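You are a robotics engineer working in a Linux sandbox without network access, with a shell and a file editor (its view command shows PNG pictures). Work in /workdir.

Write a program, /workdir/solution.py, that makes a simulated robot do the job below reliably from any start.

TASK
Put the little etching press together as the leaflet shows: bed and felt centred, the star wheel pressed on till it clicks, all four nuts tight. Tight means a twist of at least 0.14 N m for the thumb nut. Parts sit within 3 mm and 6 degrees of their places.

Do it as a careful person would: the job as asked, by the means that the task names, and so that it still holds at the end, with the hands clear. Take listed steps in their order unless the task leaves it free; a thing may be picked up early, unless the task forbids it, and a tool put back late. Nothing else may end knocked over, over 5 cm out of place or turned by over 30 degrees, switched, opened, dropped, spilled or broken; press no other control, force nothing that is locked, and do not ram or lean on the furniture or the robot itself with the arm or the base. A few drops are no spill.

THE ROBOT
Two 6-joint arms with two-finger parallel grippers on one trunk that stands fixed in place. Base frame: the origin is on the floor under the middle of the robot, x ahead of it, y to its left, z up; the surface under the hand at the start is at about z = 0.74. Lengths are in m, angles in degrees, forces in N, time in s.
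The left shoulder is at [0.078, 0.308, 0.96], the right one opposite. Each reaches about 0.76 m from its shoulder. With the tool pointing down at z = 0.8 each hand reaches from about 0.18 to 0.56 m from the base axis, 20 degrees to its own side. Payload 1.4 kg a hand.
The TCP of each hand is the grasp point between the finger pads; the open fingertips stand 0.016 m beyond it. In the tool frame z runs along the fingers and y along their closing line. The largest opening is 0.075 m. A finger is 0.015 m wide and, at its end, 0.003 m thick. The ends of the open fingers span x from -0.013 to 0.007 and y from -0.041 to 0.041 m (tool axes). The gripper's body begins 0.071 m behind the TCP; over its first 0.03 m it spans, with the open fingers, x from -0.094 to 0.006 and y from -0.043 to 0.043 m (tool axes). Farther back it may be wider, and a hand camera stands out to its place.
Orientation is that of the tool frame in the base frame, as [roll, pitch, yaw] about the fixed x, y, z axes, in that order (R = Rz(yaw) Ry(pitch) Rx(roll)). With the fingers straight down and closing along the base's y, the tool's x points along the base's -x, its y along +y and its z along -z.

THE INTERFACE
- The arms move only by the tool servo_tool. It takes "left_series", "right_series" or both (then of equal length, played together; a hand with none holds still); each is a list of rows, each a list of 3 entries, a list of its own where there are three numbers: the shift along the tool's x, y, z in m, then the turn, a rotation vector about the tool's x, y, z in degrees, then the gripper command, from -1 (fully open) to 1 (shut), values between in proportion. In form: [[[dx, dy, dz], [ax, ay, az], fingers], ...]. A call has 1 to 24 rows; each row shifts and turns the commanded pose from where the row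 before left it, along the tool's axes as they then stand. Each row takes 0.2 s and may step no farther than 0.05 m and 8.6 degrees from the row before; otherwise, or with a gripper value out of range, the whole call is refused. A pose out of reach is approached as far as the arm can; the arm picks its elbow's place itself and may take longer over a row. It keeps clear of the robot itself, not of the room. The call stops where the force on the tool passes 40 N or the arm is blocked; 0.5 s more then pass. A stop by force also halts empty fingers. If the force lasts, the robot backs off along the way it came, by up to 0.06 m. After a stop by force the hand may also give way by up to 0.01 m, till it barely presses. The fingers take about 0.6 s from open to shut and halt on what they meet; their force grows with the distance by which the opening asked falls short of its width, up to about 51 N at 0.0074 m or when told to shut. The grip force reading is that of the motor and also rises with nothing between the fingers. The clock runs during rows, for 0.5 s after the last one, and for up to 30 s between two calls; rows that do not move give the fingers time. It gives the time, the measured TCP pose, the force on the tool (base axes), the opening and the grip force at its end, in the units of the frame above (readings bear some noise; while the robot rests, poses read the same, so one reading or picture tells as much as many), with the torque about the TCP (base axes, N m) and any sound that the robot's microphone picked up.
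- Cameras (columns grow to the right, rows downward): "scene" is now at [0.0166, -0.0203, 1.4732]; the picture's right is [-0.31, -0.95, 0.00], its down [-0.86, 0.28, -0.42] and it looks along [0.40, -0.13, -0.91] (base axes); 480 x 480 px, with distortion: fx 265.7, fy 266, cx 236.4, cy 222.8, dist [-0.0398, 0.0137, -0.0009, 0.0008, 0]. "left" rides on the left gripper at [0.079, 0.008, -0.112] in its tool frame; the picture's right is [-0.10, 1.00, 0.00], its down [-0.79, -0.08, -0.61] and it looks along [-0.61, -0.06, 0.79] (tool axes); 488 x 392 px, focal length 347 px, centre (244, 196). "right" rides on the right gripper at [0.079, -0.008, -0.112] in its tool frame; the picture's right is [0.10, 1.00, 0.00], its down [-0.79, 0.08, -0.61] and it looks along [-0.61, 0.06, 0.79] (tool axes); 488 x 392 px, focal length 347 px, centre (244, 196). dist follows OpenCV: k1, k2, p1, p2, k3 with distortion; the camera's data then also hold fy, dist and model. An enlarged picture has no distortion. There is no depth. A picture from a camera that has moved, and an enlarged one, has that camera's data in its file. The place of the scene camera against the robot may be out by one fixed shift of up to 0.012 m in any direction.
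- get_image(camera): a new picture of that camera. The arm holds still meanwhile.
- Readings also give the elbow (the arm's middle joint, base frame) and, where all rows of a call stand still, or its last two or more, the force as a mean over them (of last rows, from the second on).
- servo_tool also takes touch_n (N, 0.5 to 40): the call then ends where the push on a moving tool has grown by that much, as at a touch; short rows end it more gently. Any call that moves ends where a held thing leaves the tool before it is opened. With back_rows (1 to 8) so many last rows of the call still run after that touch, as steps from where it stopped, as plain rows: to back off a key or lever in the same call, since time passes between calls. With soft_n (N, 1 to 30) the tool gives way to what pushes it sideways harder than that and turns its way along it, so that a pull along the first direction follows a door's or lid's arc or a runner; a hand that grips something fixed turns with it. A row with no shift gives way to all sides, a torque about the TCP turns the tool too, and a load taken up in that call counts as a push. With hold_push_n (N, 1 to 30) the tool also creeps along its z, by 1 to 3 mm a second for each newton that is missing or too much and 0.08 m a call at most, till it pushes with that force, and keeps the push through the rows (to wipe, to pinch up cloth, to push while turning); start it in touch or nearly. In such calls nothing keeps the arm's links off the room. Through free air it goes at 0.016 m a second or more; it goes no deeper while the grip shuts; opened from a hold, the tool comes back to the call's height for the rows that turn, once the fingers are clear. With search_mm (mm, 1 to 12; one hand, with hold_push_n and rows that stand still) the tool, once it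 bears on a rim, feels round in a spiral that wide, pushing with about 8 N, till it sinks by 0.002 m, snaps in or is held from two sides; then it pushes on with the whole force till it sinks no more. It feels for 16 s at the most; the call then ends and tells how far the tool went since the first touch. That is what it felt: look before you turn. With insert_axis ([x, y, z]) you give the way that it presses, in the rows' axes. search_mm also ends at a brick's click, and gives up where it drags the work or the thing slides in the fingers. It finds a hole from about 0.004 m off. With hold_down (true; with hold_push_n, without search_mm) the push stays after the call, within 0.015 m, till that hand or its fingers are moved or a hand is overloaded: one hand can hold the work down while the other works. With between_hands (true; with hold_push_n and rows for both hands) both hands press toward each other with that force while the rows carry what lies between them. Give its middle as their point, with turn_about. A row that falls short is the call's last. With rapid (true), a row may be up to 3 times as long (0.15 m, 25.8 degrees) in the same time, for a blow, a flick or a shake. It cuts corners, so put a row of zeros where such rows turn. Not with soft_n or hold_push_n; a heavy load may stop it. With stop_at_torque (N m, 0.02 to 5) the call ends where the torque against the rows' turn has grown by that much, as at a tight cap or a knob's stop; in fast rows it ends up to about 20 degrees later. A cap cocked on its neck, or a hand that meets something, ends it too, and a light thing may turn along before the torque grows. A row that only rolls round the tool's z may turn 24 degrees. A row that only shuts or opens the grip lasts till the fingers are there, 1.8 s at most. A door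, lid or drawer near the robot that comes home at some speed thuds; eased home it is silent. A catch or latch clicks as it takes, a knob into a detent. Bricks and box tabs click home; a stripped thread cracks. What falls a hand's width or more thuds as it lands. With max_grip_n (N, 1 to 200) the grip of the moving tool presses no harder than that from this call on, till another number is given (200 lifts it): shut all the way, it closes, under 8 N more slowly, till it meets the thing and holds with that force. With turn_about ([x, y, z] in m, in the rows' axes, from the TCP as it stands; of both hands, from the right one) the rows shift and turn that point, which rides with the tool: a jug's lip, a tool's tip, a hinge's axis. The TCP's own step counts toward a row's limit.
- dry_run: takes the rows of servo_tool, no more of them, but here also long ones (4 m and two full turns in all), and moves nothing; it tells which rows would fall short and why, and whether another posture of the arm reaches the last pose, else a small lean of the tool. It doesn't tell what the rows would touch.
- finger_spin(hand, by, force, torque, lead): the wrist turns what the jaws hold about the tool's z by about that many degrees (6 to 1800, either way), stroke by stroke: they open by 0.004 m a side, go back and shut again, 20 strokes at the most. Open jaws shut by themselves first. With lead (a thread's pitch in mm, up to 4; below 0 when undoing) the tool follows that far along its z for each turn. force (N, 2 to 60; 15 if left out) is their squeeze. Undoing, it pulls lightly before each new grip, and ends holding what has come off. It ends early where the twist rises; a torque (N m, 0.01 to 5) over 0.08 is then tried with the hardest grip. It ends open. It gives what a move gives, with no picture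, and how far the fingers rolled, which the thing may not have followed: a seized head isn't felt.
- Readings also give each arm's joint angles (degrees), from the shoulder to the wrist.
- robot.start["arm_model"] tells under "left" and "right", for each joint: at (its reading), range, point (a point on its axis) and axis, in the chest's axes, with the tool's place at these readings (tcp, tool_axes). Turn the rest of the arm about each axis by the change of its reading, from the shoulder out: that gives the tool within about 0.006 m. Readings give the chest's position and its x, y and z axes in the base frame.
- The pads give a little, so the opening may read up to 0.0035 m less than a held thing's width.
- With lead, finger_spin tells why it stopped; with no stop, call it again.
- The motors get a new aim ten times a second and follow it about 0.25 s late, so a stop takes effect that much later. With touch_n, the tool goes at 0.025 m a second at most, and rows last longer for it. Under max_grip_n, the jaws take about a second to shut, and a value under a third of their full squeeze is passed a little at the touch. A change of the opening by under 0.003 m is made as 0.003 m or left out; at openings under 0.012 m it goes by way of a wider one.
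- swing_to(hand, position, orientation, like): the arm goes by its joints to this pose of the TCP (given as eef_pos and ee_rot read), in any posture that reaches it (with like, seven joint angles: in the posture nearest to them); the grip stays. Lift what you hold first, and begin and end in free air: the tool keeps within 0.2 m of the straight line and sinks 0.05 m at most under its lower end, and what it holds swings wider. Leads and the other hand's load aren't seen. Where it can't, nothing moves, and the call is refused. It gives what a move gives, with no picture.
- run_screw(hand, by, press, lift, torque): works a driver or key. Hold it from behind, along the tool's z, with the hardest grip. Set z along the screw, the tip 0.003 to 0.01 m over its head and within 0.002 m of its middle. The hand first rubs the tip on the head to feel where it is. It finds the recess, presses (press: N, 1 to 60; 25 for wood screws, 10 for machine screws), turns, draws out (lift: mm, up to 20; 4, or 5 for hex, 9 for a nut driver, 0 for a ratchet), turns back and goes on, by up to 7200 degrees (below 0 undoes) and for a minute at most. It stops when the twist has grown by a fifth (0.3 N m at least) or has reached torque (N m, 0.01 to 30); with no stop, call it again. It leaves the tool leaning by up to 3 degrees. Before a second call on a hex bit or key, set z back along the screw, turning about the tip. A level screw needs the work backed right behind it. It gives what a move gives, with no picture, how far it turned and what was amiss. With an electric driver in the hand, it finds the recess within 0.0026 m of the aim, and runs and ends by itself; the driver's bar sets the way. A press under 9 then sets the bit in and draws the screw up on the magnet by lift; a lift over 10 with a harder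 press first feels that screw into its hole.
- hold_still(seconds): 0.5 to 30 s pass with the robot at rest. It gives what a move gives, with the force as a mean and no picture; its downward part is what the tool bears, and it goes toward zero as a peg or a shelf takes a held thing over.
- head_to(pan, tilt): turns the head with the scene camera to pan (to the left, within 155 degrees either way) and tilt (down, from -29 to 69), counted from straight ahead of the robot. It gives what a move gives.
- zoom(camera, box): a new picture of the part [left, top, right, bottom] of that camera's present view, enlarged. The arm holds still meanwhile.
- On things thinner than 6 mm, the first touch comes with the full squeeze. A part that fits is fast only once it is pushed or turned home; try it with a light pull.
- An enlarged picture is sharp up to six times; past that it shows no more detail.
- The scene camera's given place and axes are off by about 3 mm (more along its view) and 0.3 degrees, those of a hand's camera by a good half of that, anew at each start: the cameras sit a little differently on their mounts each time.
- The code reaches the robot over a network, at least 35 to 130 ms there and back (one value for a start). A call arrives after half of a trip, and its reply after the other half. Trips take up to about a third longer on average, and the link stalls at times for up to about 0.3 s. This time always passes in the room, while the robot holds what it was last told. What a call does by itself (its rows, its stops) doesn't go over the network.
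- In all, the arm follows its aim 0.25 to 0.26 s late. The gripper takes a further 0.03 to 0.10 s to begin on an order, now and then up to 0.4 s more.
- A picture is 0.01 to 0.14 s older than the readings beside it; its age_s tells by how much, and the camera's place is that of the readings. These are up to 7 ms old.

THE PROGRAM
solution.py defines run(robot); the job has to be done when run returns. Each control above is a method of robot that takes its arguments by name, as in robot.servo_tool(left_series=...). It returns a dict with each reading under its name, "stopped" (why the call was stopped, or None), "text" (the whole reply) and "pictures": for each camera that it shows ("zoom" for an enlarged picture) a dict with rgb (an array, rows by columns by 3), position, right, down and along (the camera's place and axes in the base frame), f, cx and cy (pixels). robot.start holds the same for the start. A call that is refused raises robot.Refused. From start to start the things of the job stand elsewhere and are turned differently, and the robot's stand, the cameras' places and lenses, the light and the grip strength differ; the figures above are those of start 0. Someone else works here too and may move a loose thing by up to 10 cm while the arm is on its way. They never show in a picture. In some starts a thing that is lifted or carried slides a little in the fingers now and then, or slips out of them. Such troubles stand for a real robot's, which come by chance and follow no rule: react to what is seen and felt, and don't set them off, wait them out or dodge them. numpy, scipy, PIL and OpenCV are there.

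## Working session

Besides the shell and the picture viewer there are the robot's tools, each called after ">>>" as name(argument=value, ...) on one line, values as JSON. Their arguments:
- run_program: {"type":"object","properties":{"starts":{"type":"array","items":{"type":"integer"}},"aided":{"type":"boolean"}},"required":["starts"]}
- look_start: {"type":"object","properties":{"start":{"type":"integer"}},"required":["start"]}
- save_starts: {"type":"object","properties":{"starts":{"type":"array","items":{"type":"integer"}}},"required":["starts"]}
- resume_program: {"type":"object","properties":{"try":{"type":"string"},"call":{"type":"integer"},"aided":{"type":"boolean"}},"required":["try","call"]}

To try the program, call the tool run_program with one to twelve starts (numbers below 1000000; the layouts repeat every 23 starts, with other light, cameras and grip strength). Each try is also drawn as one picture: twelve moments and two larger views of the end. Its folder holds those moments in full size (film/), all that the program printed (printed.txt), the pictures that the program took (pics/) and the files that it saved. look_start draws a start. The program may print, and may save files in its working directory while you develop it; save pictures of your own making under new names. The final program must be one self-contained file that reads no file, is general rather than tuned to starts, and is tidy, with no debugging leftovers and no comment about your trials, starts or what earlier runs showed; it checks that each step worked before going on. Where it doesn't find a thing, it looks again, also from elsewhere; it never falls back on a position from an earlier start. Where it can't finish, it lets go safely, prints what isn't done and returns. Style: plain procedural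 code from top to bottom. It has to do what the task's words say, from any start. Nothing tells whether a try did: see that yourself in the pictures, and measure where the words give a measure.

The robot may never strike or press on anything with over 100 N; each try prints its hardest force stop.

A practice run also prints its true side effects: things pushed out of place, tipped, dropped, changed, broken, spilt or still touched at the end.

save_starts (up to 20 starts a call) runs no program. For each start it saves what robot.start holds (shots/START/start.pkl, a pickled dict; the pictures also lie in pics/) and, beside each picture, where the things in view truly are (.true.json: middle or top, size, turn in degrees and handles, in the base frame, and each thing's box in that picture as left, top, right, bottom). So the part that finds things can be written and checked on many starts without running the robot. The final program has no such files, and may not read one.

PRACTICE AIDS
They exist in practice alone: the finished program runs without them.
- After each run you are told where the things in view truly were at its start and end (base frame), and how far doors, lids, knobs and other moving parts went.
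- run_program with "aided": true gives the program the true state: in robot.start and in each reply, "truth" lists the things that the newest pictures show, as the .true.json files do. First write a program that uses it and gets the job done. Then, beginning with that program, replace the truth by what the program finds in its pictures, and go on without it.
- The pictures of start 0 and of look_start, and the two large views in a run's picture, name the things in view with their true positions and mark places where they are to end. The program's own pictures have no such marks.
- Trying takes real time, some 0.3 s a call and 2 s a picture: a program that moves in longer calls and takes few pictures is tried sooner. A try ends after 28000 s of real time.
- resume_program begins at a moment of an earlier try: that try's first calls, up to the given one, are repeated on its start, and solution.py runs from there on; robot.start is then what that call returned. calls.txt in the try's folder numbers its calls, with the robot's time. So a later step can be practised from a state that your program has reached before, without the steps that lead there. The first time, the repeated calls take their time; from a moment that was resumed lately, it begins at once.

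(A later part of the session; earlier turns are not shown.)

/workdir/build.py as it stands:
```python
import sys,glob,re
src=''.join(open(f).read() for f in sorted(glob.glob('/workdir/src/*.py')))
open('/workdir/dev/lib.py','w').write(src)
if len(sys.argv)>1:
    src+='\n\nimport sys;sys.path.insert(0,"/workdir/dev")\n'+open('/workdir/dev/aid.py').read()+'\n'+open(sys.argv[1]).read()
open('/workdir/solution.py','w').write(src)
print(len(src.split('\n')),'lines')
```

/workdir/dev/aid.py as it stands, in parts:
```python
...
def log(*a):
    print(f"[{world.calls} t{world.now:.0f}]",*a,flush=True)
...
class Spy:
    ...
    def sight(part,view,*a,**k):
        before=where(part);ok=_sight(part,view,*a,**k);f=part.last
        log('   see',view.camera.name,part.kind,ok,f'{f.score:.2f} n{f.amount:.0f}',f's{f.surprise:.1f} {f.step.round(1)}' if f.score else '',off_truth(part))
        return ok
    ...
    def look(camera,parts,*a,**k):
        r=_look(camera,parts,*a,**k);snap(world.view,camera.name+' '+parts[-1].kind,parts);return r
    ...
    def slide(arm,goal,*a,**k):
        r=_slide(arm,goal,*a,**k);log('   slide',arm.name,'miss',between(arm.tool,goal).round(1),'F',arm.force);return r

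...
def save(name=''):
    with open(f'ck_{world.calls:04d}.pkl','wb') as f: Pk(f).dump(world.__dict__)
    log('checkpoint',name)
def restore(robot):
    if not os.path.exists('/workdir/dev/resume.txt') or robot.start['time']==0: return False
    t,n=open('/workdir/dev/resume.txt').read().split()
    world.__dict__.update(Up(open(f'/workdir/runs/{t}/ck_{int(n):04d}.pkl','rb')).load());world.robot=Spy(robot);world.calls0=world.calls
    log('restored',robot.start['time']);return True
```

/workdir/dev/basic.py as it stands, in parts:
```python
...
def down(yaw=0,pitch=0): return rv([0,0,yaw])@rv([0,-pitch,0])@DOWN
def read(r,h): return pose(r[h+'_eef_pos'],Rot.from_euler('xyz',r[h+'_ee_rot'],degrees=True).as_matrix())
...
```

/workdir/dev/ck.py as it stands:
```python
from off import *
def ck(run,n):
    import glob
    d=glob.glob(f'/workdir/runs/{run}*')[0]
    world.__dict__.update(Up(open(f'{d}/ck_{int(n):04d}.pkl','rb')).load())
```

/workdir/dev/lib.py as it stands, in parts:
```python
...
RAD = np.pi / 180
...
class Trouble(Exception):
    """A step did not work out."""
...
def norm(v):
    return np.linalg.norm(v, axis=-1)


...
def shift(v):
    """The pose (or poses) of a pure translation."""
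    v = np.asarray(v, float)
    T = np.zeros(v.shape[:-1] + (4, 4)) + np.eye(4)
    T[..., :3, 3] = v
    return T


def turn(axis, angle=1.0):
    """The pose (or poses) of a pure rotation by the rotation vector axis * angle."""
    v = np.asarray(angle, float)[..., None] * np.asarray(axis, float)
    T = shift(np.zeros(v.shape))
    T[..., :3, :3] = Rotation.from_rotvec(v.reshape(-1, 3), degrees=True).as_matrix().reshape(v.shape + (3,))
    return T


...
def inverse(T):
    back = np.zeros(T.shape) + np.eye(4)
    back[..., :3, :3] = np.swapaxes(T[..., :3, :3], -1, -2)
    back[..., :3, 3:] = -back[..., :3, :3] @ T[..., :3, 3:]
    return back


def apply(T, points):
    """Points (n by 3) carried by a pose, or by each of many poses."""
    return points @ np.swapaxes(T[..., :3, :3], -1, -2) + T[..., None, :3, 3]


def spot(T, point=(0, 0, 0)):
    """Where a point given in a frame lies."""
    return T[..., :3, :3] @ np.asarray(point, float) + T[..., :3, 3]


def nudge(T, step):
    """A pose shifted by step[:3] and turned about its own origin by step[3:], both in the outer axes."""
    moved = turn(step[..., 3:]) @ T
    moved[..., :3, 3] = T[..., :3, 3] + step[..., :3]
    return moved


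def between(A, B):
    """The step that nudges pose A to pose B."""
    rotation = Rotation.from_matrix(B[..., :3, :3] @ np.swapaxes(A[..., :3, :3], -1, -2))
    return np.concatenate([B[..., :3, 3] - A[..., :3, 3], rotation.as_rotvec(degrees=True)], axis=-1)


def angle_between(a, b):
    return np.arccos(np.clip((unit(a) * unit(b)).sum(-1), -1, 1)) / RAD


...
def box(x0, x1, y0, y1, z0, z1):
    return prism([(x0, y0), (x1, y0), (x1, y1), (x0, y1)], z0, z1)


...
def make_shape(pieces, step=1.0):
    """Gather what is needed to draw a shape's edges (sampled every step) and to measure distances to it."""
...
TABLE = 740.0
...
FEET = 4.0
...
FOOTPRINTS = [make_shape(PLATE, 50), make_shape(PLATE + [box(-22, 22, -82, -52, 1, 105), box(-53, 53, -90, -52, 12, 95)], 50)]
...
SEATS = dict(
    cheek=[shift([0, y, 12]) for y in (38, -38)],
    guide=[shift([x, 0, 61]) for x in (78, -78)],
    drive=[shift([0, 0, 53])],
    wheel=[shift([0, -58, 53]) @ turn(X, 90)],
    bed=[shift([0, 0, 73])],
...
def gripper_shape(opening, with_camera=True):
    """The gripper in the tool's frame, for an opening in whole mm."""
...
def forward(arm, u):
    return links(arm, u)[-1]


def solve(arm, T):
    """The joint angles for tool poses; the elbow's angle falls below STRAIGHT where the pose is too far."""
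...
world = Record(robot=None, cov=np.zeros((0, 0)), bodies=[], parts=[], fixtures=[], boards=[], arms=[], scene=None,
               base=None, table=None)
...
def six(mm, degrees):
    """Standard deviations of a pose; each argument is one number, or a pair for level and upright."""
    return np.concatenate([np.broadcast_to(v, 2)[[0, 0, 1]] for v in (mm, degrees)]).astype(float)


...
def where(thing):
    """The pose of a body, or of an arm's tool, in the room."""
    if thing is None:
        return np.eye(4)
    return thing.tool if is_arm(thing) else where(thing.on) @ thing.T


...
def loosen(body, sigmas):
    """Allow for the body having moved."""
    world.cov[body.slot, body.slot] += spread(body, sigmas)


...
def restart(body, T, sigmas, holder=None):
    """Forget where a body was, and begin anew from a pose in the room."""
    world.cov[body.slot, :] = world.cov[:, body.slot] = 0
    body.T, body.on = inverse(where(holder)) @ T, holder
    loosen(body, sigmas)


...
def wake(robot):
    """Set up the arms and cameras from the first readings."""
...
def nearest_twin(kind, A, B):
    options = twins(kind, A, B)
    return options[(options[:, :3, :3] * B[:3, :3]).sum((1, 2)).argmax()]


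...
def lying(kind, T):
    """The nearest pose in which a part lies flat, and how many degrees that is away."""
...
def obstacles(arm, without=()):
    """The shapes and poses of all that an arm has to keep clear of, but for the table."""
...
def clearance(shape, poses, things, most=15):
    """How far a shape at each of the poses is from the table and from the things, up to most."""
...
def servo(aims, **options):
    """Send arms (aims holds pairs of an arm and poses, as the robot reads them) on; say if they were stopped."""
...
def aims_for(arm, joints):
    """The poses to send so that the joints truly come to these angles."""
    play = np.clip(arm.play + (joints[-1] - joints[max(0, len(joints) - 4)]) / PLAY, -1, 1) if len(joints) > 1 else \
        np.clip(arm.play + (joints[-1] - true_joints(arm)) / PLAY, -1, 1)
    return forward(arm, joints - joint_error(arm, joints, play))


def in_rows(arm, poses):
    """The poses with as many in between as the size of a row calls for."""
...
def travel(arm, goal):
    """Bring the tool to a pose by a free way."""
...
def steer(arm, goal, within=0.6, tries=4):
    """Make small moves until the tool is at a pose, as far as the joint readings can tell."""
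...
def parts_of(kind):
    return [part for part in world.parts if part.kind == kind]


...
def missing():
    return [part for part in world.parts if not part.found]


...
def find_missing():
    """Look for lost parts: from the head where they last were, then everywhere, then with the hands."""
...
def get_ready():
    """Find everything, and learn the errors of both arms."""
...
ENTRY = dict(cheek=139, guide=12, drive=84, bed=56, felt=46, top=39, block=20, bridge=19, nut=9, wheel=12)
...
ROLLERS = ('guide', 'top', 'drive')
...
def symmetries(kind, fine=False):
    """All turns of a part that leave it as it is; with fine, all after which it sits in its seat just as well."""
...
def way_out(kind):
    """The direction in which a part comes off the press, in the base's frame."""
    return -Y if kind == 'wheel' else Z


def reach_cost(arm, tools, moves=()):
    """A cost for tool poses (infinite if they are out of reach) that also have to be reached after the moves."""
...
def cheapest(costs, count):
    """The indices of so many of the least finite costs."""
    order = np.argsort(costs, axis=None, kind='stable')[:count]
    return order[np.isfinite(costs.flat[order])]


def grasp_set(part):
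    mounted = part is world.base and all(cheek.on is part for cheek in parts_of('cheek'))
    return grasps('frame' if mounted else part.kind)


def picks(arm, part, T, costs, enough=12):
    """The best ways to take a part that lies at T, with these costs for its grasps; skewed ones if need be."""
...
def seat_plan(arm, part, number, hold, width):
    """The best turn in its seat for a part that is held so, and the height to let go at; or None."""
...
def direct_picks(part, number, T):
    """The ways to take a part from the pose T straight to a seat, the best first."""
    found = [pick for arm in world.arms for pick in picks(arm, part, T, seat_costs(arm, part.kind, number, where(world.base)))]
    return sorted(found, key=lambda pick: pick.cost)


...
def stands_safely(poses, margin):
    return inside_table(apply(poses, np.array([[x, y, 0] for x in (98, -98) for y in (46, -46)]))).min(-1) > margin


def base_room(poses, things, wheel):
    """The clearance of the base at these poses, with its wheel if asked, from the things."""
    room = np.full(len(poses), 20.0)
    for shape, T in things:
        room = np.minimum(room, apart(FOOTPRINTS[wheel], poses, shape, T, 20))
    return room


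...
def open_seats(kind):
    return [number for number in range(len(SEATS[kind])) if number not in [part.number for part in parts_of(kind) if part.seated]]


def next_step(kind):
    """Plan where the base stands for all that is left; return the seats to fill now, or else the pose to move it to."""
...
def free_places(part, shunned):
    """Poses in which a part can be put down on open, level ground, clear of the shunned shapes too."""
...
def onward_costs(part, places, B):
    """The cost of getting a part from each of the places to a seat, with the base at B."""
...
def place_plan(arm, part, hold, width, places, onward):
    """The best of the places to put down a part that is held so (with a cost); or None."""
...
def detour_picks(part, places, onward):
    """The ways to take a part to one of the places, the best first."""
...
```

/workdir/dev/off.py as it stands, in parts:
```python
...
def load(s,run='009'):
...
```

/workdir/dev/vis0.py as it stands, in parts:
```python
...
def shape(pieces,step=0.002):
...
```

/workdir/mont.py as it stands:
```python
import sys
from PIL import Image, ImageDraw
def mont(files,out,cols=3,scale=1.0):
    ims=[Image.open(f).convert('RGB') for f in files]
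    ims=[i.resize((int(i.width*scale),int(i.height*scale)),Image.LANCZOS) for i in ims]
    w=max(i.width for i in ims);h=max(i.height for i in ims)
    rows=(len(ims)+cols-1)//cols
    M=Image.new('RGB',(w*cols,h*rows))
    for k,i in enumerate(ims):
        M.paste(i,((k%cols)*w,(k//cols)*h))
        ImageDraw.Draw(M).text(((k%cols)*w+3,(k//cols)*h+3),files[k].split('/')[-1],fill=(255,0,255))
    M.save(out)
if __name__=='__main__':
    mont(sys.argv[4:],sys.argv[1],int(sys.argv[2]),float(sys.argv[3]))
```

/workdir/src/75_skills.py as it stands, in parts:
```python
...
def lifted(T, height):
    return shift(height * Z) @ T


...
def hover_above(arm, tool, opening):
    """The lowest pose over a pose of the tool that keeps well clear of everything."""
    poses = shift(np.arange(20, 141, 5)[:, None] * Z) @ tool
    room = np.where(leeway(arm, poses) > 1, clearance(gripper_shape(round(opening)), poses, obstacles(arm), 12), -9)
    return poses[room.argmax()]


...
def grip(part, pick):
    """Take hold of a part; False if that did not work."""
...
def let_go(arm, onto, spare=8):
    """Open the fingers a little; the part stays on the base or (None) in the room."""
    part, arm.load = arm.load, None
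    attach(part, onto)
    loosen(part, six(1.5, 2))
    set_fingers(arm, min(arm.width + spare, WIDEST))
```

>>> resume_program(try="019_start0", call=32)

```text
start 0: the program ran to its end; ended at 130 s after 39 calls; force stops 0; side effects: none; picture: runs/020_start0/film.png
truly, at the start (base frame, m): press base middle [0.382, -0.159, 0.817], turned -4.0 degrees; side cheek middle [0.555, 0.17, 0.805], turned -90.0 degrees; pressure block middle [0.381, 0.218, 0.763], turned 144.0 degrees; bridge bar middle [0.475, 0.17, 0.762], turned -90.0 degrees; guide roller middle [0.4, 0.08, 0.756], turned -90.0 degrees; side cheek middle [0.555, 0.06, 0.805], turned -90.0 degrees; pressure block middle [0.295, 0.095, 0.763], turned -94.0 degrees; bridge bar middle [0.475, 0.06, 0.762], turned -90.0 degrees; guide roller middle [0.4, 0.028, 0.756], turned -90.0 degrees; long drive roller middle [0.38, -0.327, 0.764], turned -93.0 degrees; black top roller middle [0.389, -0.389, 0.764], turned -93.0 degrees; press bed middle [0.56, -0.415, 0.762], turned -93.0 degrees; press felt middle [0.476, -0.441, 0.759], turned -93.0 degrees; star wheel middle [0.321, -0.507, 0.765], turned 99.0 degrees; thumb nut middle [0.297, 0.223, 0.756], turned 25.0 degrees; thumb nut middle [0.295, 0.171, 0.756], turned -135.0 degrees
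truly, at the end (base frame, m): press base middle [0.441, -0.163, 0.817], turned 36.0 degrees; side cheek middle [0.555, 0.17, 0.805], turned -90.0 degrees; pressure block middle [0.381, 0.218, 0.763], turned 144.0 degrees; bridge bar middle [0.475, 0.17, 0.762], turned -90.0 degrees; guide roller middle [0.4, 0.08, 0.756], turned -90.0 degrees; side cheek middle [0.555, 0.06, 0.805], turned -90.0 degrees; pressure block middle [0.295, 0.095, 0.763], turned -94.0 degrees; bridge bar middle [0.475, 0.06, 0.762], turned -90.0 degrees; guide roller middle [0.4, 0.028, 0.756], turned -90.0 degrees; long drive roller middle [0.38, -0.327, 0.764], turned -93.0 degrees; black top roller middle [0.389, -0.389, 0.764], turned -93.0 degrees; press bed middle [0.56, -0.415, 0.762], turned -93.0 degrees; press felt middle [0.476, -0.441, 0.759], turned -93.0 degrees; star wheel middle [0.321, -0.507, 0.765], turned 99.0 degrees; thumb nut middle [0.297, 0.223, 0.756], turned 25.0 degrees; thumb nut middle [0.295, 0.171, 0.756], turned -135.0 degrees
0.23, -0.35, -0.19] 61.5
[46 t92]    see scene base True 0.76 n1235 s0.9 [-2.6  2.2  2.   0.6  0.4  0.2] 
[47 t92]    see right base True 0.70 n736 s1.9 [ 1.8 -0.8 -1.2  0.1 -0.4 -0.2] 
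[47 t92] base [ 374.43 -159.14  743.86   -0.09    0.02   -3.99] in hand [0.75 0.21 1.22 0.11 0.62 0.01]
[48 t95]    slide right miss [ 0.2 10.5 10.2  4.3 -0.2 -0.5] F [  0.7   2.9 -20.2]
[49 t97] still [  1.26   2.39 -19.33] [-0.04, -0.26, 0.0] 61.5
[50 t97]    see scene base True 0.77 n1212 s0.8 [-2.3 -0.7  0.  -1.4  0.1  0.4] 
[51 t97]    see right base True 0.71 n742 s2.4 [ 1.5 -0.  -0.2  0.3 -0.2 -0.4] 
[51 t97] base [ 373.03 -174.27  748.61   -5.09    0.1    -3.1 ] in hand [-0.72  0.14  2.43 -0.02 -0.56 -0.15]
[52 t100]    slide right miss [ 3.2 11.7 -0.9  3.5 -0.6 -0.5] F [ -2.8 -10.5   2.3]
[53 t101] still [-2.81 -9.69  2.71] [-0.31, -0.13, 0.18] 61.5
[54 t101]    see scene base True 0.77 n1188 s2.3 [ 0.9 -0.1  6.   4.  -0.5 -0.4] 
[55 t101]    see right base True 0.71 n735 s1.5 [-1.2  4.5 -1.8  0.2 -0.   0.4] 
[55 t101] base [ 370.39 -169.64  742.69    0.12    0.14   -3.35] in hand [ 4.07  0.27  1.07 -0.23  3.63 -0.23]
[56 t105]    slide right miss [-2.8  2.2  4.3  0.9  0.3  1.9] F [ -4.7 -12.   -2.6]
[57 t107] still [ -4.72 -11.07  -2.35] [0.02, -0.57, -0.19] 61.1
[58 t107]    see scene base True 0.77 n1062 s4.3 [ -5.6 -18.3   7.8  -3.5   1.    3. ] 
[59 t107]    see right base True 0.73 n821 s1.3 [-1.1  4.3  2.9  0.5 -0.3  0.3] 
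[59 t107] base [ 374.6  -131.48  744.74   -0.31   -0.14   -2.58] in hand [-7.83 -2.28 -9.44  1.24  0.63 -3.16]
[60 t111]    slide right miss [ -4.1 -13.8  -3.6  -3.8   0.4  -0.1] F [ -1.2   3.3 -14.5]
[61 t112] still [ -0.24   3.23 -15.23] [0.2, -0.31, -0.28] 61.1
[62 t112]    see scene base True 0.79 n1171 s3.0 [-2.6 -8.9 -5.8 -8.7  0.4  1.8] 
[63 t112]    see right base True 0.73 n1035 s1.9 [ 1.3  0.1 -2.8  0.2 -0.2 -0. ] 
[63 t112] base [ 374.9  -159.72  747.83   -4.07   -0.06    1.32] in hand [-19.06  -2.96  -5.94   1.87  -7.87  -4.85]
[64 t117]    slide right miss [-1.9  1.7 -2.6 -0.9  1.  -0.8] F [ -7.9  -3.2 -10.9]
[65 t118] still [ -7.63  -3.77 -10.82] [0.38, -0.16, -0.4] 61.1
[66 t118]    see scene base True 0.76 n1332 s2.4 [-2.   1.8 -0.3  4.3  4.4 -1.4] 
[67 t118]    see right base True 0.73 n924 s2.7 [ 0.5  0.7 -3.5  0.3 -0.1  0.1] 
[67 t118] base [ 429.03 -160.91  747.66   -1.63   -0.6    35.74] in hand [-15.44  -3.74  -3.46   2.43  -1.81  -3.25]
[69 t123]    slide right miss [ 4.3 -8.2 -5.1 -3.4 -1.2  0.2] F [ 0.6  0.2 -1.7]
```

```bash
cd /workdir && head -24 runs/020_start0/printed.txt | cut -c1-170; ls runs/020_start0; python3 mont.py /tmp/m.png 4 0.62 runs/020_start0/v_00{36,38,50,51,58,59,66,67}*.jpg
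```

```text
[32 t69] restored 69.5
[32 t69] 2.3256885387787816 [  -0.    -38.67   68.27 -116.4  -116.4   -20.53]
[34 t74]    see right base True 0.72 n933 s1.1 [ 1.3 -1.  -0.3 -0.1 -0.2 -0.1] 
[35 t76]    slide right miss [ 0.   0.3 -1.8 -0.2  0.2  0.2] F [ 0.  -0.1  1. ]
[36 t76]    see right base True 0.74 n976 s1.4 [ 0.6 -0.5 -0.3 -0.  -0.1 -0. ] 
[37 t78]    slide right miss [-0.6 -0.8 -0.4 -0.2  0.1  0.1] F [-0.8  0.   1. ]
[39 t84]    slide right miss [-1.9 -1.5 -0.5 -0.2 -0.1  0. ] F [-1.  -0.1  1.4]
[40 t85]    slide right miss [ 0.7 -1.3  0.8 -0.2 -0.4  0.1] F [ 2.8 -0.6 -1.2]
[41 t86]    slide right miss [-0.9  0.5  0.4 -0.1 -0.2  0.1] F [ 1.5  0.6 -1.9]
[42 t88] True 61.5
[43 t89] still [ 5.3   0.58 -0.12] [0.01, 0.78, 0.32] 61.5
[43 t89] checkpoint 
[44 t91]    slide right miss [-0.5  1.1  4.8  0.5  0.2  0. ] F [  0.6   6.  -13.5]
[45 t92] still [  0.69   5.14 -13.4 ] [0.23, -0.35, -0.19] 61.5
[46 t92]    see scene base True 0.76 n1235 s0.9 [-2.6  2.2  2.   0.6  0.4  0.2] 
[47 t92]    see right base True 0.70 n736 s1.9 [ 1.8 -0.8 -1.2  0.1 -0.4 -0.2] 
[47 t92] base [ 374.43 -159.14  743.86   -0.09    0.02   -3.99] in hand [0.75 0.21 1.22 0.11 0.62 0.01]
[48 t95]    slide right miss [ 0.2 10.5 10.2  4.3 -0.2 -0.5] F [  0.7   2.9 -20.2]
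[49 t97] still [  1.26   2.39 -19.33] [-0.04, -0.26, 0.0] 61.5
[50 t97]    see scene base True 0.77 n1212 s0.8 [-2.3 -0.7  0.  -1.4  0.1  0.4] 
[51 t97]    see right base True 0.71 n742 s2.4 [ 1.5 -0.  -0.2  0.3 -0.2 -0.4] 
[51 t97] base [ 373.03 -174.27  748.61   -5.09    0.1    -3.1 ] in hand [-0.72  0.14  2.43 -0.02 -0.56 -0.15]
[52 t100]    slide right miss [ 3.2 11.7 -0.9  3.5 -0.6 -0.5] F [ -2.8 -10.5   2.3]
[53 t101] still [-2.81 -9.69  2.71] [-0.31, -0.13, 0.18] 61.5
calls.txt
ck_0043.pkl
film
film.png
pics
printed.txt
solution.py
v_0034_right_base.jpg
v_0036_right_base.jpg
v_0046_scene_base.jpg
v_0047_right_base.jpg
v_0050_scene_base.jpg
v_0051_right_base.jpg
v_0054_scene_base.jpg
v_0055_right_base.jpg
v_0058_scene_base.jpg
v_0059_right_base.jpg
v_0062_scene_base.jpg
v_0063_right_base.jpg
v_0066_scene_base.jpg
v_0067_right_base.jpgTraceback (most recent call last):
  File "/workdir/mont.py", line 14, in <module>
    mont(sys.argv[4:],sys.argv[1],int(sys.argv[2]),float(sys.argv[3]))
    ~~~~^^^^^^^^^^^^^^^^^^^^^^^^^^^^^^^^^^^^^^^^^^^^^^^^^^^^^^^^^^^^^^
  File "/workdir/mont.py", line 4, in mont
    ims=[Image.open(f).convert('RGB') for f in files]
         ~~~~~~~~~~^^^
    fp = builtins.open(filename, "rb")
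FileNotFoundError: [Errno 2] No such file or directory: 'runs/020_start0/v_0038*.jpg'
```

View /tmp/m.png

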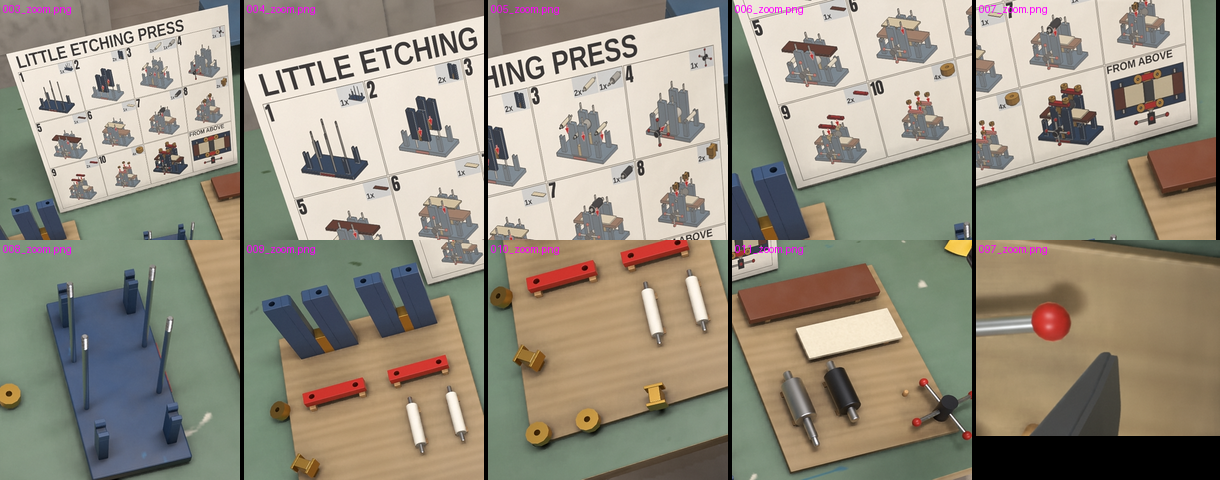

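```bash
cd /workdir && python3 mont.py /tmp/m.png 4 0.62 runs/020_start0/v_00{36,47,50,51,58,59,66,67}*.jpg
```

```text
(no output)
```

View /tmp/m.png

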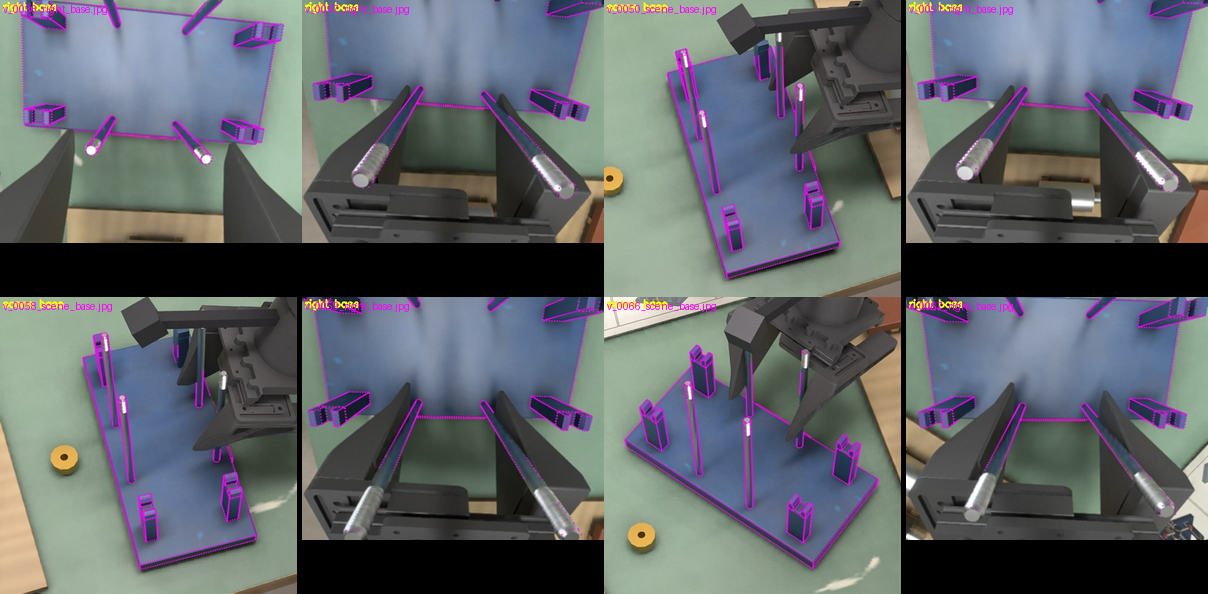

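```bash
cd /workdir && cat >> src/75_skills.py <<'E'


def withdraw(arm, height=30):
    """Take the open fingers straight up until they are well clear."""
    slide(arm, hover_above(arm, lifted(arm.tool, height - 20), arm.opening), 8)


def take(part, pick):
    """Grip a part, lift it and see how it sits in the fingers; False if that did not work."""
    if not grip(part, pick):
        return False
    slide(pick.arm, lifted(pick.arm.tool, 30), 6)
    look(pick.arm.camera, [part])
    return True


def put_down(arm, T):
    """Set the load down on the table or a board, at about the pose T."""
    part = arm.load
    travel(arm, lifted(T, 25) @ inverse(part.T))
    look(arm.camera, [part])
    T = nearest_twin(part.kind, T, where(part))
    slide(arm, lifted(T, 8) @ inverse(part.T))
    slide(arm, lifted(arm.tool, -18), 3, touch_n=3)
    let_go(arm, None)
    withdraw(arm)
    restart(part, lying(part.kind, where(part))[0], six((4, 2), (2, 6)))
    part.found = bool(look(arm.camera, [part]))


def shunned_by_base():
    """The room round the base, as shapes and poses, in which nothing is to be put down."""
    return [(make_shape([box(-135, 135, -125, 85, 0, 150)], 50), where(world.base))]


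def set_aside(part, shunned, B):
    """Move a loose part to a free place from which it can best be taken to the base at B."""
    places = free_places(part, shunned)
    onward = onward_costs(part, places, B)
    for pick in detour_picks(part, places, onward)[:8]:
        if place_plan(pick.arm, part, pick.square, pick.width, places, onward):
            return take(part, pick) and put_away(pick.arm, places, onward)
    raise Trouble(f'no way to take the {part.kind}')


def put_away(arm, places, onward):
    plan = place_plan(arm, arm.load, inverse(arm.load.T), arm.width, places, onward)
    if not plan:
        raise Trouble(f'no place for the {arm.load.kind}')
    put_down(arm, plan.T)
    return True
E
cat > src/80_base.py <<'E'


# ---------------------------------------------------------------- dragging the base

def flat(T):
    """The pose of the base on the table that is nearest to T."""
    return shift([*spot(T)[:2], TABLE + FEET]) @ turn(Z, np.arctan2(T[1, 0], T[0, 0]) / RAD)


def loose_parts():
    return [part for part in world.parts[1:] if part.found and part.on is None]


def has_wheel():
    return parts_of('wheel')[0].seated


def base_path(goal):
    """Poses along a way for the base to the goal that keeps on the table and off the boards."""
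    here, shares = flat(where(world.base)), np.linspace(0, 1, 21)
    step = between(here, goal)
    bows = np.array(list(itertools.product(range(-90, 91, 15), range(-90, 91, 15), [0])), float)
    paths, costs = [], []
    for angle in [step[5]] + [step[5] - 360 * np.sign(step[5])] * (abs(step[5]) > 100):
        for turned in (shares, (shares * 2 - 0.5).clip(0, 1)):
            bulge = (np.minimum(shares, 1 - shares) * 4).clip(max=1)[:, None]
            places = spot(here) + turned[:, None] * step[:3] + bulge * bows[:, None]
            paths.append(shift(places) @ turn(Z, angle * turned) @ shift(-spot(here)) @ here)
            costs.append(norm(np.diff(places, axis=1)).sum(1) + abs(angle))
    paths, costs = np.concatenate(paths), np.concatenate(costs)
    costs[~stands_safely(paths[:, 1:], 3).all(1)] = np.inf
    fixed, best = [(body.shape, body.T) for body in world.boards + world.fixtures], (np.inf, None)
    for i in cheapest(costs, 300):
        if costs[i] < best[0]:
            room = base_room(paths[i], fixed, has_wheel())
            cost = costs[i] + 25 * (np.minimum(room[[0, -1]].min(), 14) - room.min()).clip(0) + 1e4 * (room[1:].min() < 0)
            if cost < best[0]:
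                best = min(best, (cost + 150 * len(blockers(paths[i])), paths[i]), key=lambda tried: tried[0])
    if best[0] > 1e4:
        raise Trouble('no way for the base')
    return best[1]


def blockers(path):
    """The loose parts that lie in the base's way."""
    return [part for part in loose_parts() if base_room(path[2:], [(part.shape, where(part))], has_wheel()).min() < 10]


def drag_plan(path):
    """The best grasp for dragging the base along a path, and how many of its poses that grasp is good for."""
    options, best = grasp_set(world.base), (np.inf, None, 0)
    for arm in world.arms:
        tools = (path[:, None, None] @ symmetries('base')[:, None] @ options.poses)
        along_path = np.maximum.accumulate(reach_cost(arm, tools, [10 * Z]), axis=0)
        for count in (21, 16, 11, 6):
            costs = options.costs + along_path[count - 1].min(0) + (21 - count)
            if costs.min() < best[0]:
                for pick in picks(arm, world.base, path[0], costs, 40)[:40]:
                    tools = path[:count] @ pick.hold
                    cost = pick.cost + reach_cost(arm, tools, [10 * Z]).max() / 2
                    things = [thing for thing in obstacles(arm, [part for part in world.parts if world.base in (part, part.on)])]
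                    if cost < best[0] and np.abs(np.diff(solve(arm, tools), axis=0)).max() < 40 and \
                            clearance(gripper_shape(round(pick.width + 8)), tools, things).min() > 8:
                        best = (cost, pick, count)
    if not best[1]:
        raise Trouble('no way to take hold of the base')
    return best[1:]


def find_base(cameras):
    """Look where the base has got to on the table."""
    restart(world.base, flat(where(world.base)), six((6, 0.3), (0.05, 4)))
    if not [camera for camera in cameras if look(camera, [world.base])]:
        raise Trouble('the base is not where it was left')


def drag(arm, path):
    """Drag the base along a path, with part of its weight taken off its feet."""
    base, level = world.base, arm.tool
    hold = inverse(path[0]) @ level
    lead = between(forward(arm, arm.read), arm.aim)
    lead[2] += 3
    joints = solve(arm, np.concatenate([nudge(A, between(A, B) * np.array([[0.5], [1]])) for A, B in zip(path, path[1:])]) @ hold)
    poses = in_rows(arm, nudge(aims_for(arm, joints[:-2]), lead))
    stopped = servo([(arm, poses)])
    for _ in range(0 if stopped else 3):
        loosen(base, six(5, 4))
        look(arm.camera, [base])
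        miss = between(flat(where(base)), path[-1])
        if norm(miss[:2]) < 4 and abs(miss[5]) < 2:
            break
        slide(arm, nudge(flat(where(base)), 0.8 * miss) @ inverse(flat(where(base))) @ arm.tool, 4)
    arm.aim = nudge(arm.aim, 0.7 * between(arm.aim, forward(arm, arm.read)))
    servo([(arm, [arm.aim])])


def move_base(goal):
    """Drag the base to a pose, in as many goes as that takes."""
    for _ in range(8):
        miss = between(where(world.base), goal)
        if norm(miss[:2]) < 8 and abs(miss[5]) < 5:
            return
        path = base_path(goal)
        for part in blockers(path)[:1]:
            set_aside(part, [(FOOTPRINTS[1], T) for T in path[::2]], goal)
            break
        else:
            pick, count = drag_plan(path)
            if grip(world.base, pick):
                drag(pick.arm, path[:count])
                let_go(pick.arm, None)
                withdraw(pick.arm)
                find_base([pick.arm.camera, world.scene])
            world.base.found = True
    raise Trouble('the base does not get to its place')
E
cat > src/85_seat.py <<'E'


# ---------------------------------------------------------------- bringing parts to their seats

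def seat_miss(part, seat):
    """The step from where a part is to its seat, in the base's axes."""
    T = inverse(where(world.base)) @ where(part)
    miss = between(nearest_twin(part.kind, T, seat), seat)
    if part.kind in ROLLERS + ('nut', 'wheel'):
        miss[5 if part.kind == 'nut' else 4] = 0
    return miss


def height_over(part, seat):
    return -seat_miss(part, seat)[:3] @ way_out(part.kind)


def over_seat(arm, seat, height):
    """The pose of the tool that holds its load so far out from a seat."""
    part = arm.load
    goal = where(world.base) @ shift(height * way_out(part.kind)) @ seat
    if part.kind in ROLLERS + ('nut',):
        axis = 2 if part.kind == 'nut' else 1
        own = (goal @ inverse(part.T) @ inverse(arm.tool) @ where(part))[:3, :3]
    return goal @ inverse(part.T)


def mounted():
    return [part for part in world.parts if part.seated]


def measure(arm, cameras):
    """Look at the load and the press; say whether the load was seen."""
    part, seen = arm.load, False
    points = np.r_[apply(where(part), part.shape.corners), apply(where(world.base), world.base.shape.corners)]
    for camera in cameras:
        seen |= part in look(camera, [world.base] + [p for p in mounted() if p.kind == 'cheek'] + [part], points)
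    return seen


def line_up(arm, seat, height, within=0.7):
    """Bring the load to a height out from its seat, by sight."""
    for _ in range(3):
        steer(arm, over_seat(arm, seat, height), within)
        measure(arm, [arm.camera, world.scene])
        miss = seat_miss(arm.load, seat)
        if norm(np.cross(miss[:3], way_out(arm.load.kind))) < within and norm(miss[3:]) < 1.2:
            return
    steer(arm, over_seat(arm, seat, height), within)


def feel_in(arm, push):
    """Feel round for the way in, and push on."""
    axis = arm.tool[:3, :3].T @ where(world.base)[:3, :3] @ -way_out(arm.load.kind)
    return servo([(arm, [arm.aim] * 3)], hold_push_n=push, search_mm=3, insert_axis=axis.tolist())


def lower(arm, plan):
    """Lower the load from over its seat until it is low enough to be let go; False if it gets stuck."""
    part, entry = arm.load, ENTRY[arm.load.kind]
    for _ in range(4):
        stopped = slide(arm, over_seat(arm, plan.seat, plan.drop or -3), 5, touch_n=5)
        loosen(part, six(0.7, 1))
        measure(arm, [arm.camera])
        height = height_over(part, plan.seat)
        if height < plan.drop + 1.8 or not stopped and height < plan.drop + 4:
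            return True
        if height > entry - 3:
            return False
        steer(arm, over_seat(arm, plan.seat, height + 2), 0.7, 2)
    return False


def insert(arm, plan):
    """Bring the load into its seat."""
    entry = ENTRY[arm.load.kind]
    travel(arm, over_seat(arm, plan.seat, entry + 15))
    measure(arm, [arm.camera])
    for _ in range(5):
        line_up(arm, plan.seat, entry + 4)
        if lower(arm, plan):
            return
        slide(arm, over_seat(arm, plan.seat, entry + 6), 5)
    raise Trouble(f'the {arm.load.kind} does not go in')


def release(arm, plan, number):
    """Let go of a part at its seat and check that it sits there."""
    part = arm.load
    let_go(arm, world.base)
    withdraw(arm)
    restart(part, where(world.base) @ plan.seat, six(1.5, 2), world.base)
    seen = look(arm.camera, [world.base, part]) + look(world.scene, [world.base, part])
    miss = seat_miss(part, plan.seat)
    if part not in seen or norm(miss[:3]) > 2.5 or norm(miss[3:]) > 4:
        raise Trouble(f'the {part.kind} does not sit right')
    part.seated, part.number = True, number


def fetch(kind, number):
    """Take a loose part of a kind such that it can go to a seat; return the arm and the plan, or None for now."""
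    loose = [part for part in loose_parts() if part.kind == kind]
    options = [(pick, part) for part in loose for pick in direct_picks(part, number, where(part))[:4]]
    for pick, part in sorted(options, key=lambda option: option[0].cost):
        if seat_plan(pick.arm, part, number, pick.square, pick.width):
            if not take(part, pick):
                return None
            plan = seat_plan(pick.arm, part, number, inverse(part.T), pick.width)
            if plan:
                return pick.arm, plan
            places = free_places(part, shunned_by_base())
            put_away(pick.arm, places, onward_costs(part, places, where(world.base)))
            return None
    set_aside(loose[0], shunned_by_base(), where(world.base))


def advance(kind):
    """Do the next thing that brings a part of a kind nearer to its seat."""
    find_missing()
    numbers, stance = next_step(kind)
    if not numbers:
        return move_base(stance)
    fetched = fetch(kind, numbers[0])
    if fetched:
        insert(*fetched)
        release(*fetched, numbers[0])
E
python3 - <<'E'
s=open('/workdir/src/85_seat.py').read()
s=s.replace('''    part = arm.load
    goal = where(world.base) @ shift(height * way_out(part.kind)) @ seat
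    if part.kind in ROLLERS + ('nut',):
        axis = 2 if part.kind == 'nut' else 1
        own = (goal @ inverse(part.T) @ inverse(arm.tool) @ where(part))[:3, :3]
    return goal @ inverse(part.T)
''','''    return where(world.base) @ shift(height * way_out(arm.load.kind)) @ seat @ inverse(arm.load.T)
''')
open('/workdir/src/85_seat.py','w').write(s)
E
cat >> dev/aid.py <<'E'
def traced(name,show=None):
    f=globals()[name]
    def g(*a,**k):
        t0=time.process_time();r=f(*a,**k)
        log(name,show(r,*a,**k) if show else r,f'cpu{time.process_time()-t0:.0f}' if time.process_time()-t0>3 else '');return r
    globals()[name]=g
def P6(T): return between(np.eye(4),T).round(0)
if 'sight' in globals() and __name__!='off' and 'lib' not in sys.modules:
    traced('next_step',lambda r,k:f'{k} {r[0]} {P6(r[1])[[0,1,5]]}')
    traced('grip',lambda r,p,c:f'{p.kind} {c.arm.name} {r} cost {c.cost:.1f} open {c.arm.opening:.1f} hold {P6(c.hold)} lean {angle_between(c.arm.tool[:3,2],-Z):.0f}')
    traced('lower',lambda r,a,p:f'{r} drop {p.drop} miss {seat_miss(a.load,p.seat).round(1)}')
    traced('line_up',lambda r,a,s,*h:f'miss {seat_miss(a.load,s).round(1)}')
    traced('drag',lambda r,a,p:f'n {len(p)} miss {between(where(world.base),p[-1]).round(1)} F {a.force}')
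    traced('put_down',lambda r,a,T:f'{P6(T)}')
    traced('release',lambda r,a,p,n:f'{n} '+str([(q.kind,seat_miss(q,SEATS[q.kind][q.number]).round(1)) for q in mounted()][-1:]))
E
cat > dev/x_go.py <<'E'
def run(robot):
    if not restore(robot):
        wake(Spy(robot));get_ready();log(world.red,[spot(b.T) for b in world.boards],[p.kind for p in missing()]);save()
    for kind in SEATS:
        if kind==os.environ.get('STOP',open('/workdir/dev/stop.txt').read().strip()): break
        for _ in range(8):
            if not open_seats(kind): break
            advance(kind);save(kind)
E
echo guide > dev/stop.txt; python3 build.py dev/x_go.py
cat > /tmp/t.py <<'E'
import sys;sys.path.insert(0,'/workdir/dev')
from ck import *
ck('019',32)
t0=time.time();n,goal=next_step('cheek');print(n,P6(goal),time.time()-t0)
t0=time.time();path=base_path(goal);print([P6(T)[[0,1,5]] for T in path[::5]],[p.kind for p in blockers(path)],time.time()-t0)
t0=time.time();pick,count=drag_plan(path);print(pick.arm.name,pick.cost,P6(pick.hold),count,time.time()-t0)
E
python3 /tmp/t.py
```

```text
2318 lines
[] [344. -80. 744.   0.   0.   0.] 22.246712923049927Traceback (most recent call last):
  File "/tmp/t.py", line 5, in <module>
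    t0=time.time();path=base_path(goal);print([P6(T)[[0,1,5]] for T in path[::5]],[p.kind for p in blockers(path)],time.time()-t0)
                        ~~~~~~~~~^^^^^^
  File "/workdir/dev/lib.py", line 2007, in base_path
    for angle in [step[5]] + [step[5] - 360 * np.sign(step[5])] * (abs(step[5]) > 100):
                             ~~~~~~~~~~~~~~~~~~~~~~~~~~~~~~~~~~~^~~~~~~~~~~~~~~~~~~~~~
TypeError: can't multiply sequence by non-int of type 'numpy.bool'
```

```bash
cd /workdir && sed -i 's/\* (abs(step\[5\]) > 100):/* int(abs(step[5]) > 100):/' src/80_base.py && python3 build.py dev/x_go.py && python3 /tmp/t.py
```

```text
2318 lines
[] [344. -80. 744.   0.   0.   0.] 27.845606565475464
[array([ 375., -158.,   -4.]), array([ 368., -138.,   -3.]), array([ 360., -119.,   -2.]), array([352., -99.,  -1.]), array([344., -80.,   0.])] ['nut'] 0.2445085048675537
right 2.6666666666666665 [   0.   36.   88.  127. -127.    0.] 21 1.0275757312774658
```

>>> resume_program(try="019_start0", call=32)

```text
start 0: the program crashed; ended at 172 s after 39 calls; force stops 0; side effects: none; picture: runs/021_start0/film.png
truly, at the start (base frame, m): press base middle [0.382, -0.159, 0.817], turned -4.0 degrees; side cheek middle [0.555, 0.17, 0.805], turned -90.0 degrees; pressure block middle [0.381, 0.218, 0.763], turned 144.0 degrees; bridge bar middle [0.475, 0.17, 0.762], turned -90.0 degrees; guide roller middle [0.4, 0.08, 0.756], turned -90.0 degrees; side cheek middle [0.555, 0.06, 0.805], turned -90.0 degrees; pressure block middle [0.295, 0.095, 0.763], turned -94.0 degrees; bridge bar middle [0.475, 0.06, 0.762], turned -90.0 degrees; guide roller middle [0.4, 0.028, 0.756], turned -90.0 degrees; long drive roller middle [0.38, -0.327,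 0.764], turned -93.0 degrees; black top roller middle [0.389, -0.389, 0.764], turned -93.0 degrees; press bed middle [0.56, -0.415, 0.762], turned -93.0 degrees; press felt middle [0.476, -0.441, 0.759], turned -93.0 degrees; star wheel middle [0.321, -0.507, 0.765], turned 99.0 degrees; thumb nut middle [0.297, 0.223, 0.756], turned 25.0 degrees; thumb nut middle [0.295, 0.171, 0.756], turned -135.0 degrees
truly, at the end (base frame, m): press base middle [0.373, -0.127, 0.817], turned 11.0 degrees; side cheek middle [0.555, 0.17, 0.805], turned -90.0 degrees; pressure block middle [0.381, 0.218, 0.763], turned 144.0 degrees; bridge bar middle [0.475, 0.17, 0.762], turned -90.0 degrees; guide roller middle [0.4, 0.08, 0.756], turned -90.0 degrees; side cheek middle [0.555, 0.06, 0.805], turned -90.0 degrees; pressure block middle [0.295, 0.095, 0.763], turned -94.0 degrees; bridge bar middle [0.475, 0.06, 0.762], turned -90.0 degrees; guide roller middle [0.4, 0.028, 0.756], turned -90.0 degrees; star wheel middle [0.321, -0.507, 0.765], turned 99.0 degrees; thumb nut middle [0.297, 0.223, 0.756], turned 25.0 degrees; thumb nut middle [0.295, 0.171, 0.756], turned -135.0 degrees; thumb nut middle [0.477, 0.244, 0.749], turned -13.0 degrees; thumb nut middle [0.385, -0.618, 0.747], turned -90.0 degrees; press frame board middle [0.44, 0.115, 0.75], turned -90.0 degrees; press leaflet middle [0.722, -0.187, 0.873], turned -88.0 degrees
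1.1 -2.9]
[46 t119]    see right nut True 0.70 n169 s1.6 [-0.4 -1.9  0.  -0.7  0.   0.2] 
[50 t132]    see right nut True 0.65 n169 s0.7 [ 0.2  0.2  0.4  0.  -0.2  0.1] 
[51 t134]    slide right miss [-0.8  0.5 -0.2  0.1  0.2 -0.4] F [ 0.  -0.9  1.4]
[52 t136]   STOP servo_tool stopped in row 8 (right hand): the force on the tool changed by as much as was asked; the commanded pose now lies on the row's line, as far along as the tool got
[52 t136]    slide right miss [ 0.  -0.1 -5.3 -0.1  0.1  0. ] F [ 0.2 -0.5  3.5]
[54 t138]    slide right miss [-0.1  0.3  4.  -0.2 -0.1  0. ] F [ 0.9 -0.4 -2.2]
[55 t138]    see right nut True 0.83 n194 s1.4 [-0.8  0.5 -3.9 -0.7  0.8 -0.1] 
[55 t138] put_down [ 372. -620.  747.    0.    0.   90.] 
[58 t149]    see right base True 0.77 n565 s2.2 [ 0.5  1.4  0.8  0.4 -0.2  0.2] 
[59 t150]    slide right miss [ 1.8  1.3  2.3  0.3 -0.3  0.2] F [3.  1.2 1.2]
[60 t150]    see right base True 0.77 n583 s1.5 [ 0.6  0.2  0.8  0.  -0.1  0. ] 
[61 t151]    slide right miss [ 0.3  0.3  0.5  0.  -0.  -0.1] F [ 2.6  2.  -0.4]
[62 t156]    slide right miss [-1.1 -1.6 -4.  -0.5  0.7 -0.3] F [ 0.1 -0.5  1.4]
[63 t157]    slide right miss [-0.4 -1.1 -0.3 -0.1  0.1 -0.3] F [-3.1 -0.4  2.7]
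[64 t158] grip base right True cost 2.7 open 61.5 hold [   0.   36.   88.  127. -127.    0.] lean 0 
[66 t166]   STOP servo_tool stopped in row 8 (right hand): the held thing left the tool; the commanded pose is now the measured one
[67 t166] drag n 21 miss [-9.1 21.6 -0.9  0.4  0.2  0.2] F [ 0.54  0.15 -0.3 ] 
[69 t171]    slide right miss [-0.3 -0.4  3.4  0.1 -0.2 -0. ] F [ 0.5 -0.8 -1.9]
[70 t171]    see right base False 0.41 n481 s4.6 [  5.7 -25.    1.1  -0.    0.2   4.3] 
[71 t171]    see scene base False 0.34 n1111 s5.5 [ 10.3 -24.9   3.5  -0.1   0.    5.7] 
Traceback (most recent call last):
  File "solution.py", line 2317, in run
    advance(kind);save(kind)
    ~~~~~~~^^^^^^
  File "solution.py", line 2215, in advance
    return move_base(stance)
  File "solution.py", line 2096, in move_base
    find_base([pick.arm.camera, world.scene])
    ~~~~~~~~~^^^^^^^^^^^^^^^^^^^^^^^^^^^^^^^^
  File "solution.py", line 2057, in find_base
    raise Trouble('the base is not where it was left')
<run_path>.Trouble: the base is not where it was left
```

```bash
cd /workdir && head -20 runs/021_start0/printed.txt | cut -c1-170; tail -12 runs/021_start0/calls.txt | cut -c1-200; python3 mont.py /tmp/m.png 4 0.62 runs/021_start0/v_00*.jpg
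```

```text
[32 t69] restored 69.5
[32 t69] next_step cheek [] [344. -80.   0.] cpu26
[36 t109]    see right nut True 0.78 n208 s1.2 [-0.1  3.   0.6  0.4  0.2 -1.7] 
[37 t110]    slide right miss [ 1.1  1.2 -1.   0.  -0.2 -0.7] F [-0.8 -0.3  1.1]
[38 t110]    see right nut True 0.81 n199 s1.6 [ 0.4 -0.4 -0.3 -0.2 -0.1 -0.1] 
[39 t111]    slide right miss [ 1.2  1.   1.5  0.1 -0.5 -0.5] F [-2.6 -2.5  0.8]
[40 t112]    slide right miss [-0.5 -0.4  0.1 -0.2 -0.2  0.2] F [-1.4 -2.1  0.5]
[41 t114]    slide right miss [-1.5 -1.2 -0.9 -0.5  0.2  0.3] F [-0.1  0.   1.4]
[42 t115]    slide right miss [-0.6  1.   1.  -0.1  0.2  0.3] F [ 0.3 -1.3  0.8]
[43 t116]    slide right miss [-1.4  0.1  0.4 -0.1  0.2  0.3] F [-1.8 -3.4  0.5]
[44 t117] grip nut right True cost 6.7 open 22.7 hold [   0.   -0.   16. -166.   69.    0.] lean 0 
[45 t119]    slide right miss [ 2.6  2.5  5.9  0.5 -0.5 -0. ] F [ 0.7  1.1 -2.9]
[46 t119]    see right nut True 0.70 n169 s1.6 [-0.4 -1.9  0.  -0.7  0.   0.2] 
[50 t132]    see right nut True 0.65 n169 s0.7 [ 0.2  0.2  0.4  0.  -0.2  0.1] 
[51 t134]    slide right miss [-0.8  0.5 -0.2  0.1  0.2 -0.4] F [ 0.  -0.9  1.4]
[52 t136]   STOP servo_tool stopped in row 8 (right hand): the force on the tool changed by as much as was asked; the commanded pose now lies on the row's line, as far al
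[52 t136]    slide right miss [ 0.  -0.1 -5.3 -0.1  0.1  0. ] F [ 0.2 -0.5  3.5]
[54 t138]    slide right miss [-0.1  0.3  4.  -0.2 -0.1  0. ] F [ 0.9 -0.4 -2.2]
[55 t138]    see right nut True 0.83 n194 s1.4 [-0.8  0.5 -3.9 -0.7  0.8 -0.1] 
[55 t138] put_down [ 372. -620.  747.    0.    0.   90.] 
60 150.3 s zoom
61 151.4 s servo_tool
62 156.4 s servo_tool
63 157.4 s servo_tool
64 158.3 s servo_tool
65 163.7 s servo_tool
66 165.7 s servo_tool
67 166.5 s servo_tool
68 167.7 s servo_tool
69 170.8 s servo_tool
70 170.9 s zoom
71 171.5 s zoom
```

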